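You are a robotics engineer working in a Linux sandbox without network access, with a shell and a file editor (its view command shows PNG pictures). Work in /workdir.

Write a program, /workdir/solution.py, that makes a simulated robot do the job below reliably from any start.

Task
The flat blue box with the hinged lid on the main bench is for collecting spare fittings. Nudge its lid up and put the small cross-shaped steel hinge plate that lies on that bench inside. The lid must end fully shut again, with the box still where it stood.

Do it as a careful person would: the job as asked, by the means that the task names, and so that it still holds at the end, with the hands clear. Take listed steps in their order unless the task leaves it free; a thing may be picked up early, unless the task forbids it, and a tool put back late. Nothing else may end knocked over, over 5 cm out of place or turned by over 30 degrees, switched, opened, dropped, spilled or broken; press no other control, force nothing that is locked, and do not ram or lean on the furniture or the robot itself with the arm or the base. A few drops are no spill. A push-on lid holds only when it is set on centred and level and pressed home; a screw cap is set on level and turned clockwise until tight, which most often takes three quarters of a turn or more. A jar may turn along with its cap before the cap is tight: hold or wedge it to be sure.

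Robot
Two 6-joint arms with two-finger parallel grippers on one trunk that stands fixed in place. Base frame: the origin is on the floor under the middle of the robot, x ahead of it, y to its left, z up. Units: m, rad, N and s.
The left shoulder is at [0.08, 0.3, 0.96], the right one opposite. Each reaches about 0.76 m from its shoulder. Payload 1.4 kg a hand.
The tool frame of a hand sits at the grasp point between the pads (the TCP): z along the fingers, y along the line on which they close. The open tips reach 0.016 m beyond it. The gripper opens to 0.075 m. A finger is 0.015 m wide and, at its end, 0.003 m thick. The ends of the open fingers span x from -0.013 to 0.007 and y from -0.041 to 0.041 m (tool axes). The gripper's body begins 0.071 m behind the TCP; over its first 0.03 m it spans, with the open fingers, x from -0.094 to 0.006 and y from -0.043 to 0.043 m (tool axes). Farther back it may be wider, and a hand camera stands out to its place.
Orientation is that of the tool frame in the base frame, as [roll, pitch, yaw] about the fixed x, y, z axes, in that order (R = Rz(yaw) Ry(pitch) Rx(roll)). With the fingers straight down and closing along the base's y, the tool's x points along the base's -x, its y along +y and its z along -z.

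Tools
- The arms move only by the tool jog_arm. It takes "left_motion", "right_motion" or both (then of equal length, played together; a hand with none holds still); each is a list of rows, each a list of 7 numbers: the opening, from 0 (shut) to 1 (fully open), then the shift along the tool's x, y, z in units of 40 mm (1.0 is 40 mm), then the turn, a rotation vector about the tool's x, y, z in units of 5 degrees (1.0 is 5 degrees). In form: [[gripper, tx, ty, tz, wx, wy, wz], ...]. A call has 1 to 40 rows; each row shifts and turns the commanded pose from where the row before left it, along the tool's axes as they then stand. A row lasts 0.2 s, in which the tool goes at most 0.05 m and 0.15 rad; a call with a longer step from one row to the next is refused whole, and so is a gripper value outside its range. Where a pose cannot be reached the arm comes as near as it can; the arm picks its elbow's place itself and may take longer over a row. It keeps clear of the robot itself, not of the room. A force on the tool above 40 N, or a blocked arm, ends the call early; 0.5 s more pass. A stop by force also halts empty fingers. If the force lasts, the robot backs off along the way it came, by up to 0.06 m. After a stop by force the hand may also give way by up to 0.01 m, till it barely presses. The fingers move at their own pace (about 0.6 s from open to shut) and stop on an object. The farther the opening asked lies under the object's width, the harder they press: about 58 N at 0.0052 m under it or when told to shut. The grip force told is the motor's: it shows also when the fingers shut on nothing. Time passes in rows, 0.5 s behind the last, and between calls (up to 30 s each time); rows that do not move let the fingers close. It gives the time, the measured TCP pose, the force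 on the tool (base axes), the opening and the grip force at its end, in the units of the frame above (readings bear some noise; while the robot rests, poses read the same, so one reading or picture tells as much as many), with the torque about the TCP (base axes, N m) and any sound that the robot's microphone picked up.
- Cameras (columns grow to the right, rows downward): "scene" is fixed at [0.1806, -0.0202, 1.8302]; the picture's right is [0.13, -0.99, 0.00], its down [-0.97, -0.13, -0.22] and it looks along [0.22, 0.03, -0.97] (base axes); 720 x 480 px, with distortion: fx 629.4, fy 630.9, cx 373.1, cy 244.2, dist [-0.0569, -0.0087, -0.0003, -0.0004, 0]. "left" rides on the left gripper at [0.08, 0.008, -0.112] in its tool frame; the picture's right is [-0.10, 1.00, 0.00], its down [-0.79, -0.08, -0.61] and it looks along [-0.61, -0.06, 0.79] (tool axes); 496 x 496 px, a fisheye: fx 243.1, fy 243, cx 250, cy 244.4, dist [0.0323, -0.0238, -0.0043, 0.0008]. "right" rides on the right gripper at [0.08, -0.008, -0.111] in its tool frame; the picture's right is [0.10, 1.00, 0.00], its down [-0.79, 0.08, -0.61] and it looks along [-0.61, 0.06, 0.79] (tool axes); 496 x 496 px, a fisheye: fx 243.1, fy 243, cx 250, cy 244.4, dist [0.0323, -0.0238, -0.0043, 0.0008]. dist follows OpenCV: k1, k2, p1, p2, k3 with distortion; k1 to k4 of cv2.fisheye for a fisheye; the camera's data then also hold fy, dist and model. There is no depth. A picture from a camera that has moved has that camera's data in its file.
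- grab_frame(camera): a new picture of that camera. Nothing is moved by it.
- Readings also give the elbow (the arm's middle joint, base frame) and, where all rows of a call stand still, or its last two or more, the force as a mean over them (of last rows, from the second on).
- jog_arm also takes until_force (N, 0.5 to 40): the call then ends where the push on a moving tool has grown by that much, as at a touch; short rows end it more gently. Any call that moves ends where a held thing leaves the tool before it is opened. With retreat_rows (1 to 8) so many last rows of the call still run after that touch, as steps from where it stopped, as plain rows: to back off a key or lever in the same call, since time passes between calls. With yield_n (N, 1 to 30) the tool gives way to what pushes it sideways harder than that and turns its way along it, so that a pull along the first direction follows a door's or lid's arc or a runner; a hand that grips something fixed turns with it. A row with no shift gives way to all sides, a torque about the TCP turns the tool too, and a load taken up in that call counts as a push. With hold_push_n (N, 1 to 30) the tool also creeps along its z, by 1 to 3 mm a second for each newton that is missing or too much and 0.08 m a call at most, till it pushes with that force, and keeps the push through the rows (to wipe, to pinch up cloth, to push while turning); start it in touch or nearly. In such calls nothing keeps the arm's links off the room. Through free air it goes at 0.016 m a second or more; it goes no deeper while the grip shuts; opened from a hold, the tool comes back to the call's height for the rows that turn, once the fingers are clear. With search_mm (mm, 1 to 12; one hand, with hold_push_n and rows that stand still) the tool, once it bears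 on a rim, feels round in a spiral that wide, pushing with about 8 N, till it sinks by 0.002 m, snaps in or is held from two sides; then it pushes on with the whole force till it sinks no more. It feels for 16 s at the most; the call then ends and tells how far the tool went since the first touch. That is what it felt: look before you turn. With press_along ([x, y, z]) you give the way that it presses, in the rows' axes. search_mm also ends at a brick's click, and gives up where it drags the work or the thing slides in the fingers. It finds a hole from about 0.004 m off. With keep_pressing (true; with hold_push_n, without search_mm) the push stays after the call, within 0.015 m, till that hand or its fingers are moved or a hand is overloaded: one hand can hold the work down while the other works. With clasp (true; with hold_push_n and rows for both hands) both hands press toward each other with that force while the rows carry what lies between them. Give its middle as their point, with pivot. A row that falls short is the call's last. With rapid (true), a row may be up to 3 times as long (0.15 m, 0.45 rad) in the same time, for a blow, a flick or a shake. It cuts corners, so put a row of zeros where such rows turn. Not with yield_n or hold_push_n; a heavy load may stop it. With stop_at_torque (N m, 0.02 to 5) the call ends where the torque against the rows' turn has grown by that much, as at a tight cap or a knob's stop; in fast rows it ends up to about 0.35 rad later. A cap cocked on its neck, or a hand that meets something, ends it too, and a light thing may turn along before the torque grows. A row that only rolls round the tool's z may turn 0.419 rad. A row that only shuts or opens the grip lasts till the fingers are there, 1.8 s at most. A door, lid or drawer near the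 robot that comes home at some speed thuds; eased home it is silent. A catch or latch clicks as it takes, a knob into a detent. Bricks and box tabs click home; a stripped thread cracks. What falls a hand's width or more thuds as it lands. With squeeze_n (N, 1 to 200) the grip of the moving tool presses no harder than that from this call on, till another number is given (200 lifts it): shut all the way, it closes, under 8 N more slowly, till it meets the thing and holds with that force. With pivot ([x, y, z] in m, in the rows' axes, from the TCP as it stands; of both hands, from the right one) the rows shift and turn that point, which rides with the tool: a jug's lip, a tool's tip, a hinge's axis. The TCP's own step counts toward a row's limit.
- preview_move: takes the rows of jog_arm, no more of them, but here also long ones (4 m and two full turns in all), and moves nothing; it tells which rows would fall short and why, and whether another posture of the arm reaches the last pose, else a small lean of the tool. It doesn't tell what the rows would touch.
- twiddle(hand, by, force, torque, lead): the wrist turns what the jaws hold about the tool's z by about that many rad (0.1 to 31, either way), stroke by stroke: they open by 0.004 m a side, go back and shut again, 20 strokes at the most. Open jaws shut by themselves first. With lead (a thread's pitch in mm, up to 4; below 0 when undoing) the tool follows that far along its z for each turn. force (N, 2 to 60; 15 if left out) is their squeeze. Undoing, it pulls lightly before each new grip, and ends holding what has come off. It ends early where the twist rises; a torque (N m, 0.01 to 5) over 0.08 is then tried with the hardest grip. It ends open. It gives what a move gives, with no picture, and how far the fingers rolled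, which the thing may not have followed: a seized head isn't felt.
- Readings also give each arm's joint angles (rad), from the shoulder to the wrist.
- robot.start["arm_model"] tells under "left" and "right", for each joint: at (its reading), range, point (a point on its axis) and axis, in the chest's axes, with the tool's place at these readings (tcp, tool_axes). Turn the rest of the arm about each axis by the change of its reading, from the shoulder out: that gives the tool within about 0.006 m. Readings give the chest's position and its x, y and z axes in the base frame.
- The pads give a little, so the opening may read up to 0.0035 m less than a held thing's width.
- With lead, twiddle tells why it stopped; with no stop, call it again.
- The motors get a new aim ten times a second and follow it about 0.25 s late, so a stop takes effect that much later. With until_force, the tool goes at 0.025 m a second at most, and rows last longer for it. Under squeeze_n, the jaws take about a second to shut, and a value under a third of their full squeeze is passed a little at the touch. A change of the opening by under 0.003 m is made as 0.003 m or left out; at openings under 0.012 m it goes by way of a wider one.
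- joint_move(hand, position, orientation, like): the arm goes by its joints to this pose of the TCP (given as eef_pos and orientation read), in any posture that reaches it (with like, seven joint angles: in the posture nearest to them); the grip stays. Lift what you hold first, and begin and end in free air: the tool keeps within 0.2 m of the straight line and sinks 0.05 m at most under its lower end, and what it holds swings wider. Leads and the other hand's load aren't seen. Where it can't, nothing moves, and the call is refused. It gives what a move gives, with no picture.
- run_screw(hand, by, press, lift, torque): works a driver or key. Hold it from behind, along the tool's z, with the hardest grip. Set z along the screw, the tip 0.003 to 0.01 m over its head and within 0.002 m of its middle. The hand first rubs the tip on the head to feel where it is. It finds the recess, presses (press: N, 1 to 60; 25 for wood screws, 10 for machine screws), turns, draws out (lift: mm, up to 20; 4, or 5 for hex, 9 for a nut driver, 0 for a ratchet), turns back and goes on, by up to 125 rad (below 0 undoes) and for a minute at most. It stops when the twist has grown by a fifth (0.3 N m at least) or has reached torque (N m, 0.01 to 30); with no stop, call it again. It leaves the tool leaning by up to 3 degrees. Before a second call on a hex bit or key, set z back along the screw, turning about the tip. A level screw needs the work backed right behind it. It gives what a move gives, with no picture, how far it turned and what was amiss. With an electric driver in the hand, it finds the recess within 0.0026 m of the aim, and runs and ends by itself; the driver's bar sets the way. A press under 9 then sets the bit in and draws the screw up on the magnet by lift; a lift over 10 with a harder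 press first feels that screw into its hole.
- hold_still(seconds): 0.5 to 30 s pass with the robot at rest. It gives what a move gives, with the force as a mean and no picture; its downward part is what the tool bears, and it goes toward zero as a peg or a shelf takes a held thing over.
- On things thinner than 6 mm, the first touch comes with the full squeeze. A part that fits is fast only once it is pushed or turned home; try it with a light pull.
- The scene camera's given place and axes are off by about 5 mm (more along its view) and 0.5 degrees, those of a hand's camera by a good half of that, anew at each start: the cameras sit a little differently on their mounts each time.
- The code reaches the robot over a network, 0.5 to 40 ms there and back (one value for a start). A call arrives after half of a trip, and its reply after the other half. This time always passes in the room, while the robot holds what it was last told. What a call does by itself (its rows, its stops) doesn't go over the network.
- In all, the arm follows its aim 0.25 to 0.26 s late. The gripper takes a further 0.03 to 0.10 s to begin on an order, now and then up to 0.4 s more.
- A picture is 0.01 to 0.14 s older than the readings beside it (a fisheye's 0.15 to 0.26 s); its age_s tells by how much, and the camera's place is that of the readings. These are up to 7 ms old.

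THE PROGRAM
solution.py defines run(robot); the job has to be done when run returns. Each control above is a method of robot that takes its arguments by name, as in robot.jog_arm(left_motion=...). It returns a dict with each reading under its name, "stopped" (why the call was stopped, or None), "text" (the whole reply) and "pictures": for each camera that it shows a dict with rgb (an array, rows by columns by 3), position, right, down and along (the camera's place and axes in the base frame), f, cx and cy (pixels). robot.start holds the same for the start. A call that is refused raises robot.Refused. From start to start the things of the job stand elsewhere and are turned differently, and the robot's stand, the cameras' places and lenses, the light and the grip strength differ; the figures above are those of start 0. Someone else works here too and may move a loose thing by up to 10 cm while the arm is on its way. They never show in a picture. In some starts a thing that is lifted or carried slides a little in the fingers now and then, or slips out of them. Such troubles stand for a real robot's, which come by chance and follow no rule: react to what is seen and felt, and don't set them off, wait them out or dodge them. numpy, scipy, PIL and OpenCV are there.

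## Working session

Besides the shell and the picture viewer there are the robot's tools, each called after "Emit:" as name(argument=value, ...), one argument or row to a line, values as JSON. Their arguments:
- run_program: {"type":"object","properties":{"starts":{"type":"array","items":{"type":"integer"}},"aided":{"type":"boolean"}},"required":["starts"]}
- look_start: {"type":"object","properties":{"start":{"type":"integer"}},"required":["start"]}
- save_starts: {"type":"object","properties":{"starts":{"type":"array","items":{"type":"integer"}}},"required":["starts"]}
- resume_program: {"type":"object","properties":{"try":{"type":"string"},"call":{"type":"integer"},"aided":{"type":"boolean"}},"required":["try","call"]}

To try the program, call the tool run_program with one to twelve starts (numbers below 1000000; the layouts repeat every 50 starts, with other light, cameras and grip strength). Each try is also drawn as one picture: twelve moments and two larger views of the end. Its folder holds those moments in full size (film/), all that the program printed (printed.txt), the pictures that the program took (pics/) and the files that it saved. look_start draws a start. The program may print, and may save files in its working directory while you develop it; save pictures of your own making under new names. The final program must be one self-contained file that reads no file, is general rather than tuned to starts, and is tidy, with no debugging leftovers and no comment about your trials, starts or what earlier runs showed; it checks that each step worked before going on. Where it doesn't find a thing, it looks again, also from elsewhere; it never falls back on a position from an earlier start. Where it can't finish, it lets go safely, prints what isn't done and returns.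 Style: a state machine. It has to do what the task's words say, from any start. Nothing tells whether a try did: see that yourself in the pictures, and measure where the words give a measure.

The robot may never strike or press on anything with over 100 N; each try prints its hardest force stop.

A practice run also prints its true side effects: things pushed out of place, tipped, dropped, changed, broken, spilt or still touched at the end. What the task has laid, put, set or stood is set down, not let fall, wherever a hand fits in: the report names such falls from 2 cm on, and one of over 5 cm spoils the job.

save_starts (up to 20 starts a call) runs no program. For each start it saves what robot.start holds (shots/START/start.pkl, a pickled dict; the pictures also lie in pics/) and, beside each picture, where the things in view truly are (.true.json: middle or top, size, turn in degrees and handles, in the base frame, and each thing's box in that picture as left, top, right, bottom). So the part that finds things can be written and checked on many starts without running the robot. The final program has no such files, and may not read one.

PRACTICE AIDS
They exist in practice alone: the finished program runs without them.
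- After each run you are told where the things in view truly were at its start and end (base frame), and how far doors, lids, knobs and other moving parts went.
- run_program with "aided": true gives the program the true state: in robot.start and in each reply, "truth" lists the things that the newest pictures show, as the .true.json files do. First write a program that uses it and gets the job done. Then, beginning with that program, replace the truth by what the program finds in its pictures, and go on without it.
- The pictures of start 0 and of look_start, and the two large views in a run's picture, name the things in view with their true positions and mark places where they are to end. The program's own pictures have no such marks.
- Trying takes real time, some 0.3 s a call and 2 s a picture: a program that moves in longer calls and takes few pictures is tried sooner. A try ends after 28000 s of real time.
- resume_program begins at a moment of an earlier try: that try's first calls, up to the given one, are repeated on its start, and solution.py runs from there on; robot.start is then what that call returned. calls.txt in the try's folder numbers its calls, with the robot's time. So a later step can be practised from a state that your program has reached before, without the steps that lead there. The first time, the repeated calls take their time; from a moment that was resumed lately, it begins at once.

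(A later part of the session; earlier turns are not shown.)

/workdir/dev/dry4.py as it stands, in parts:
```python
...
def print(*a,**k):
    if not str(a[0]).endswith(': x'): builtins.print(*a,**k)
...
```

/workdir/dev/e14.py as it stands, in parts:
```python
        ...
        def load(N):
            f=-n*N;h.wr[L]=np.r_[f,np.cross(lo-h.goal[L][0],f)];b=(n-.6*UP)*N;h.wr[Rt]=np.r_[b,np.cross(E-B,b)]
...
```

```bash
cd /workdir && python - <<'E'
import glob,json,cv2,numpy as np
d='runs/099_start6046/pics/'
F=[f for f in sorted(glob.glob(d+'*.png')) if 235<=int(f.split('/')[-1][:3])<=315]
print([f.split('/')[-1][:-4] for f in F])
ims=[]
for f in F:
    j=json.load(open(f[:-3]+'json'))
    im=cv2.imread(f); im=cv2.resize(im,(300,300) if 'scene' not in f else (450,300))
    if 'scene' in f: im=im[:,75:375]
    im=im.copy();cv2.putText(im,f.split('/')[-1][:-4]+' z%.3f'%j['position'][2],(4,16),0,.5,(0,0,255),2);ims.append(im)
ims=ims[:20]
while len(ims)%5: ims.append(0*ims[0])
cv2.imwrite('/tmp/slip.png',np.vstack([np.hstack(ims[i:i+5]) for i in range(0,len(ims),5)]))
E
sed -n 240,295p runs/099_start6046/calls.txt | tr '\n' ';'; echo; grep -n "def put_plate" -A48 solution.py
```

```text
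['249_scene', '252_left', '258_left', '263_scene', '266_left', '269_left', '273_left', '290_scene', '293_left', '296_left', '300_left', '314_left']
240 305.0 s grab_frame;241 306.4 s jog_arm;242 307.1 s jog_arm;243 308.3 s jog_arm;244 309.0 s jog_arm;245 310.3 s jog_arm;246 311.6 s jog_arm;247 312.8 s hold_still;248 314.1 s jog_arm;249 314.9 s jog_arm;250 315.6 s jog_arm;251 316.2 s jog_arm;252 317.6 s jog_arm;253 319.1 s jog_arm;254 321.5 s jog_arm;255 322.2 s joint_move;256 322.3 s grab_frame;257 328.5 s jog_arm;258 329.8 s hold_still;259 329.8 s grab_frame;260 332.6 s jog_arm;261 333.8 s hold_still;262 333.9 s grab_frame;263 335.4 s jog_arm;264 336.2 s jog_arm;265 337.4 s hold_still;266 337.5 s grab_frame;267 338.8 s jog_arm;268 339.6 s jog_arm;269 340.3 s jog_arm;270 341.1 s jog_arm;271 341.8 s jog_arm;272 342.5 s jog_arm;273 343.7 s jog_arm;274 344.4 s jog_arm;275 345.7 s jog_arm;276 346.9 s jog_arm;277 347.6 s jog_arm;278 348.9 s hold_still;279 348.9 s grab_frame;280 350.3 s jog_arm;281 351.0 s jog_arm;282 352.2 s jog_arm;283 352.9 s jog_arm;284 354.2 s jog_arm;285 355.5 s jog_arm;286 356.7 s hold_still;287 357.8 s jog_arm;288 358.6 s jog_arm;289 359.3 s jog_arm;290 360.5 s jog_arm;291 361.2 s jog_arm;292 361.9 s jog_arm;293 363.3 s jog_arm;294 364.6 s jog_arm;295 365.8 s hold_still;
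1709:    def put_plate(self):
1710-        """Carries the plate along its way, into the box or to a free place, and sets it down."""
1711-        arm, put = self.carry.grasp.arm, self.carry.put
1712-        into_box = self.room.ground_gap(put.tip) < 0
1713-        self.carried_in |= into_box
1714-        for aim in self.carry.way[1:]:
1715-            self.trail.append(aim)
1716-            self.rig.settle({arm: aim}, 0.004)
1717-            if not self.holding:
1718-                raise Trouble("the plate has slipped out")
1719-            if into_box:
1720-                self.sight_if_near(arm, aim.tip)
1721-        return self.set_down(put)
1722-
1723:    def put_plate_back(self):
1724-        grasp = self.carry.grasp
1725-        for aim in self.trail[::-1]:
1726-            self.rig.settle({grasp.arm: aim}, 0.004)
1727-            self.trail = self.trail[:-1] or self.trail
1728-        return self.set_down(grasp.putting(grasp.plate.centre, grasp.aim.axes))
1729-
1730-    def press_lid(self):
1731-        """Both hands press the lid home near its tab, harder and harder till the catch clicks."""
1732-        rig, box = self.rig, self.box
1733-        if not self.box_near(self.spot, 0.035, 0.2):
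1734-            return self.slide(self.next_slide(self.spot))
1735-        self.room.lid_angle = AJAR
1736-        pairs = [(1.0, [with_lid([arm.side * u, 0.04, LID_TOP], AJAR) for arm in rig.arms]) for u in (0.075, 0.06)]
1737-        _, bearing = plan_bearing(rig.arms, [box], pairs, steep=0.6)
1738-        if not bearing:
1739-            raise Trouble("the lid can't be reached with both hands")
1740-        aims = {arm: Aim(box.world(spot), axes) for arm, (spot, axes) in bearing.items()}
1741-        self.travel({arm: aim.backed(0.04) for arm, aim in aims.items()})
1742-        self.sight_both()
1743-        rig.settle({arm: aim.moved(0.012 * UP) for arm, aim in aims.items()}, 0.003)
1744-        self.way_out = {arm: 0.045 * aim.back for arm, aim in aims.items()}
1745-        rig.clicked = False
1746-        for force in range(3, 22, 2):
1747-            if rig.move({arm: replace(aim, force=-force * UP) for arm, aim in aims.items()}, 3) or rig.clicked:
1748-                break
1749-        self.back_off()
1750-        self.park()
1751-        self.check_lid()
1752-        if not self.shut:
1753-            raise Trouble("the lid didn't catch")
1754-        return "see_box"
1755-
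1756-    def return_box(self):
1757-        self.corrections += self.box_near(self.home, 0.03, 0.2)
1758-        return self.slide(self.next_slide(self.home))
1759-
1760-    # ---- running the states
1761-
1762-    def recover(self):
1763-        """Gets the hands empty and out of touch, and gives the state to go on with."""
1764-        if self.holding:
1765-            return "put_plate_back"
1766-        if self.trail:
1767-            self.trail, self.way_out = [], {self.carry.grasp.arm: 0.05 * UP}
1768-        self.back_off()
1769-        for arm in self.rig.arms:
1770-            arm.forget_error()
1771-        return "see_box"
```

View /tmp/slip.png

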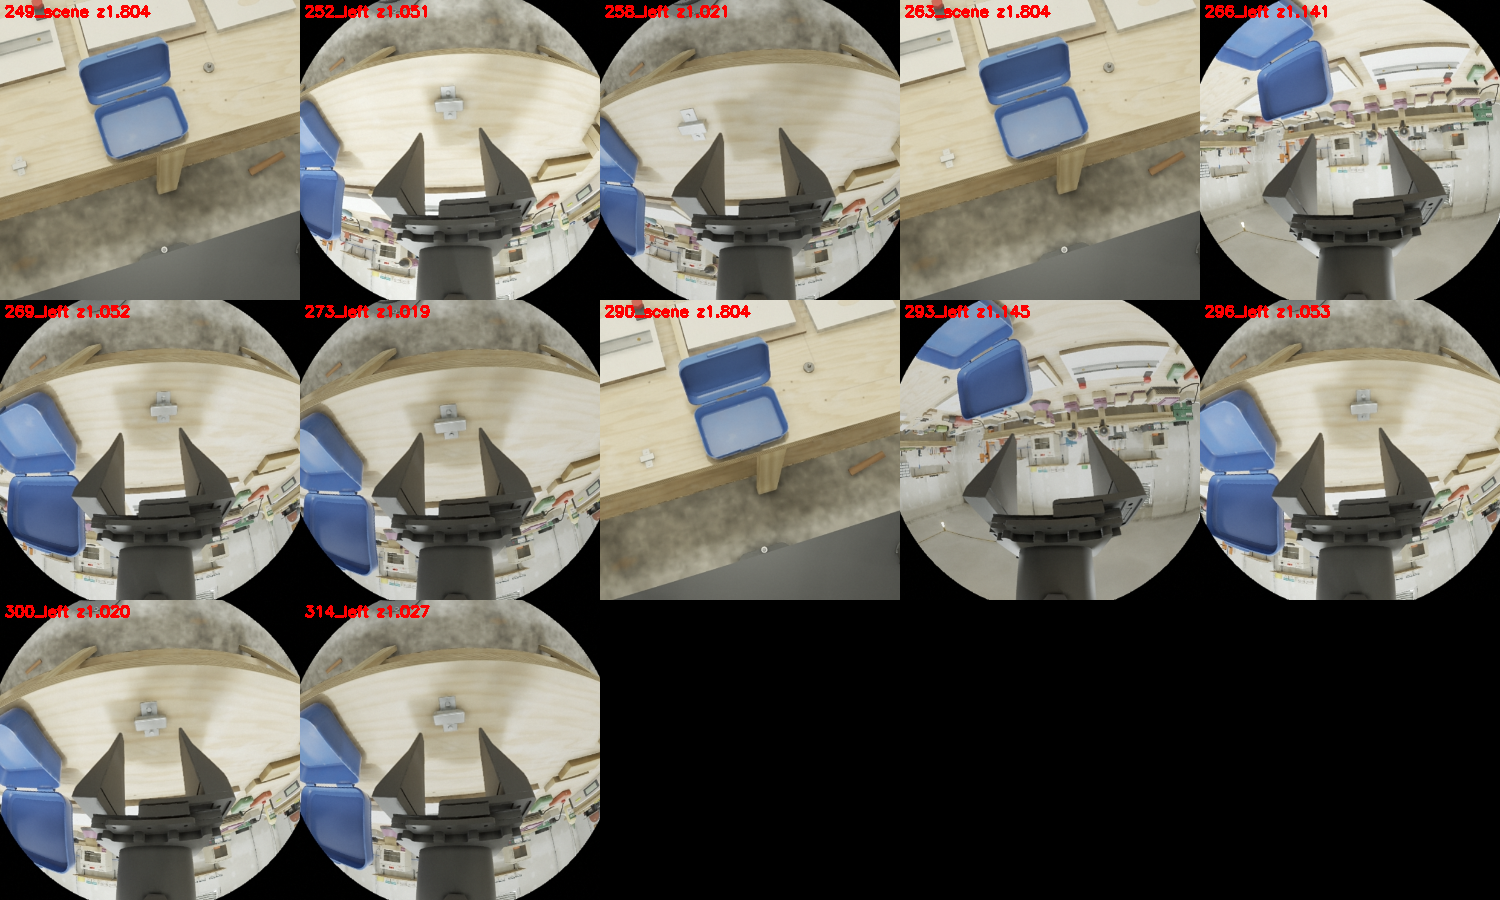

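```bash
cd /workdir && grep -n "def pick_plate" -B2 -A78 solution.py; cat dev/audit.py | head -40
```

```text
1668-        return "see_box"
1669-
1670:    def pick_plate(self):
1671-        """Comes down astride the plate till the fingertips touch, which tells their true height, and grips."""
1672-        rig, arm, aim = self.rig, self.carry.grasp.arm, self.carry.grasp.aim
1673-        self.room.tried += ((self.box, aim),)
1674-        if not arm.error.any():
1675-            self.look_out(arm, lookouts(arm)[0])
1676-        self.travel({arm: aim.backed(0.06)})
1677-        self.sight_if_near(arm, aim.tip)
1678-        error_by_box = arm.error.copy()
1679-        self.sight_plate(arm)
1680-        self.way_out = {arm: 0.04 * aim.back}
1681-        for _ in range(3):
1682-            rig.settle({arm: aim.backed(0.028)}, 0.003)
1683-            self.sight_plate(arm)
1684-            miss = self.touch_down(arm, aim, 5)
1685-            arm.error[2] += miss[2]
1686-            if np.linalg.norm(miss) < 0.005:
1687-                break
1688-        self.trail = [self.carry.way[0]]
1689-        rig.move({arm: replace(aim, width=0.0, force=-3 * UP)})
1690-        rig.rest()
1691-        rig.settle({arm: self.trail[0]}, 0.004, 3)
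1692-        if not self.holding:
1693-            raise Trouble("the plate is not in the fingers")
1694-        self.room.tried = ()
1695-        arm.error = np.r_[error_by_box[:2], arm.error[2], error_by_box[3:]]
1696-        return "put_plate"
1697-
1698-    def set_down(self, aim):
1699-        arm = self.carry.grasp.arm
1700-        self.touch_down(arm, aim, 3)
1701-        self.open_hand(arm)
1702-        self.back_off()
1703-        return "see_box"
1704-
1705-    def open_hand(self, arm):
1706-        self.rig.move({arm: replace(arm.aim, width=arm.width + 0.018, force=0.5 * arm.aim.force)}, 4)
1707-        self.trail, self.way_out = [], {arm: 0.06 * UP}
1708-
1709-    def put_plate(self):
1710-        """Carries the plate along its way, into the box or to a free place, and sets it down."""
1711-        arm, put = self.carry.grasp.arm, self.carry.put
1712-        into_box = self.room.ground_gap(put.tip) < 0
1713-        self.carried_in |= into_box
1714-        for aim in self.carry.way[1:]:
1715-            self.trail.append(aim)
1716-            self.rig.settle({arm: aim}, 0.004)
1717-            if not self.holding:
1718-                raise Trouble("the plate has slipped out")
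1719-            if into_box:
1720-                self.sight_if_near(arm, aim.tip)
1721-        return self.set_down(put)
1722-
1723-    def put_plate_back(self):
1724-        grasp = self.carry.grasp
1725-        for aim in self.trail[::-1]:
1726-            self.rig.settle({grasp.arm: aim}, 0.004)
1727-            self.trail = self.trail[:-1] or self.trail
1728-        return self.set_down(grasp.putting(grasp.plate.centre, grasp.aim.axes))
1729-
1730-    def press_lid(self):
1731-        """Both hands press the lid home near its tab, harder and harder till the catch clicks."""
1732-        rig, box = self.rig, self.box
1733-        if not self.box_near(self.spot, 0.035, 0.2):
1734-            return self.slide(self.next_slide(self.spot))
1735-        self.room.lid_angle = AJAR
1736-        pairs = [(1.0, [with_lid([arm.side * u, 0.04, LID_TOP], AJAR) for arm in rig.arms]) for u in (0.075, 0.06)]
1737-        _, bearing = plan_bearing(rig.arms, [box], pairs, steep=0.6)
1738-        if not bearing:
1739-            raise Trouble("the lid can't be reached with both hands")
1740-        aims = {arm: Aim(box.world(spot), axes) for arm, (spot, axes) in bearing.items()}
1741-        self.travel({arm: aim.backed(0.04) for arm, aim in aims.items()})
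1742-        self.sight_both()
1743-        rig.settle({arm: aim.moved(0.012 * UP) for arm, aim in aims.items()}, 0.003)
1744-        self.way_out = {arm: 0.045 * aim.back for arm, aim in aims.items()}
1745-        rig.clicked = False
1746-        for force in range(3, 22, 2):
1747-            if rig.move({arm: replace(aim, force=-force * UP) for arm, aim in aims.items()}, 3) or rig.clicked:
1748-                break
"""python dev/audit.py RUNPREFIX: the box's and the plate's whole track from the scene pictures"""
import sys,json,glob
exec(open('/workdir/dev/cand_098.py').read().split('def run(robot)')[0])
def cam(f):
    d=json.load(open(f[:-3]+'json'));d['rgb']=cv2.imread(f)[...,::-1].copy();return Camera(d)
for d in sorted(glob.glob('/workdir/runs/%s*'%sys.argv[1])):
    F=sorted(glob.glob(d+'/pics/*_scene.png'))[1:];b=None;T=[];P=[]
    for f in F:
        c=cam(f);fit=find_box(c,b,b is not None)
        if not fit: T.append(None);continue
        b=fit.place();T.append((b,fit.lid_angle>1))
        if not any(t and t[1] for t in T[:-1]) or fit.lid_angle>1:
            p,m=find_plate(c.without(b,fit.lid_angle),(.33,-.4),(.72,.5))
            if m>.72 and(not P or p.distance(P[-1])>.006): P.append(p)
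        if fit.lid_angle<1 and not any(t and t[1] for t in T) and len(T)>1 and 0: pass
    k=[i for i,t in enumerate(T) if t and t[1]]
    s=' '.join('?' if not(a and z) else ('O' if z[1] else 'L' if a[1] else '')+'%.0f/%.0f'%(a[0].distance(z[0])*1e3,abs(np.degrees(wrap(a[0].turn_to(z[0]),np.pi)))) for a,z in zip(T,T[1:]))
    print(d.split('start')[-1],s,'| plate',' '.join('(%.0f %.0f)'%(p.x*1e3,p.y*1e3) for p in P),'| JM',open(d+'/calls.txt').read().count('joint_move'),flush=True)
```

```bash
cd /workdir && python - <<'E'
import glob
d='runs/099_start6046/'
C=[l.split() for l in open(d+'calls.txt')]
G=[c for c in C if c[-1]=='grab_frame']
F=sorted(f.split('/')[-1][:-4] for f in glob.glob(d+'pics/*.png'))
F=[f for f in F if not f.startswith('000')]
print(len(G),len(F))
for g,f in zip(G,F):
    if 200<int(g[0])<330: print(g[0],g[1],f)
E
cat runs/098_start50*/printed.txt runs/099_start60*/printed.txt | sort | uniq -c
for s in 6019 6046; do echo $s; tail -135 runs/099_start$s/calls.txt | awk '{printf "%s:%s ",$1,substr($4,1,2)}' | cut -c1-400; echo; done
```

```text
69 69
217 274.6 249_scene
220 280.4 252_left
226 285.4 258_left
230 290.3 263_scene
233 297.5 266_left
236 301.4 269_left
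240 305.0 273_left
256 322.3 290_scene
259 329.8 293_left
262 333.9 296_left
266 337.5 300_left
279 348.9 314_left
296 365.9 332_left
299 368.6 335_left
302 371.4 338_left
305 373.9 341_left
316 389.6 353_scene
319 396.4 356_left
320 396.6 357_right
325 401.0 362_left
326 401.2 363_right
     24 Done: the plate is in the box, which is shut and stands where it stood.
      1 lower_lid: the left hand's camera doesn't find the box where it was
      1 pick_plate: a hand was stopped (stopped in row 1 (left hand): the held thing left the tool; the commanded pose is now the measured one)
      6 pick_plate: the plate is no longer where it was
      1 put_plate: a hand was stopped (stopped in row 1 (left hand): the held thing left the tool; the commanded pose is now the measured one)
6019
246:ho 247:gr 248:gr 249:jo 250:jo 251:ho 252:gr 253:gr 254:jo 255:jo 256:jo 257:jo 258:jo 259:jo 260:jo 261:jo 262:jo 263:jo 264:jo 265:jo 266:jo 267:jo 268:jo 269:jo 270:jo 271:jo 272:jo 273:jo 274:jo 275:gr 276:jo 277:ho 278:gr 279:gr 280:jo 281:jo 282:jo 283:jo 284:jo 285:jo 286:jo 287:jo 288:jo 289:jo 290:jo 291:jo 292:ho 293:gr 294:jo 295:gr 296:jo 297:ho 298:gr 299:gr 300:jo 301:jo 302:jo 3

6046
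343:jo 344:jo 345:jo 346:jo 347:jo 348:jo 349:jo 350:jo 351:gr 352:jo 353:ho 354:gr 355:gr 356:jo 357:jo 358:jo 359:jo 360:jo 361:jo 362:jo 363:jo 364:jo 365:jo 366:jo 367:jo 368:ho 369:gr 370:jo 371:gr 372:jo 373:ho 374:gr 375:gr 376:jo 377:jo 378:jo 379:jo 380:jo 381:jo 382:jo 383:jo 384:jo 385:jo 386:jo 387:jo 388:jo 389:jo 390:jo 391:jo 392:gr 393:jo 394:ho 395:gr 396:gr 397:jo 398:jo 399:jo 4
```

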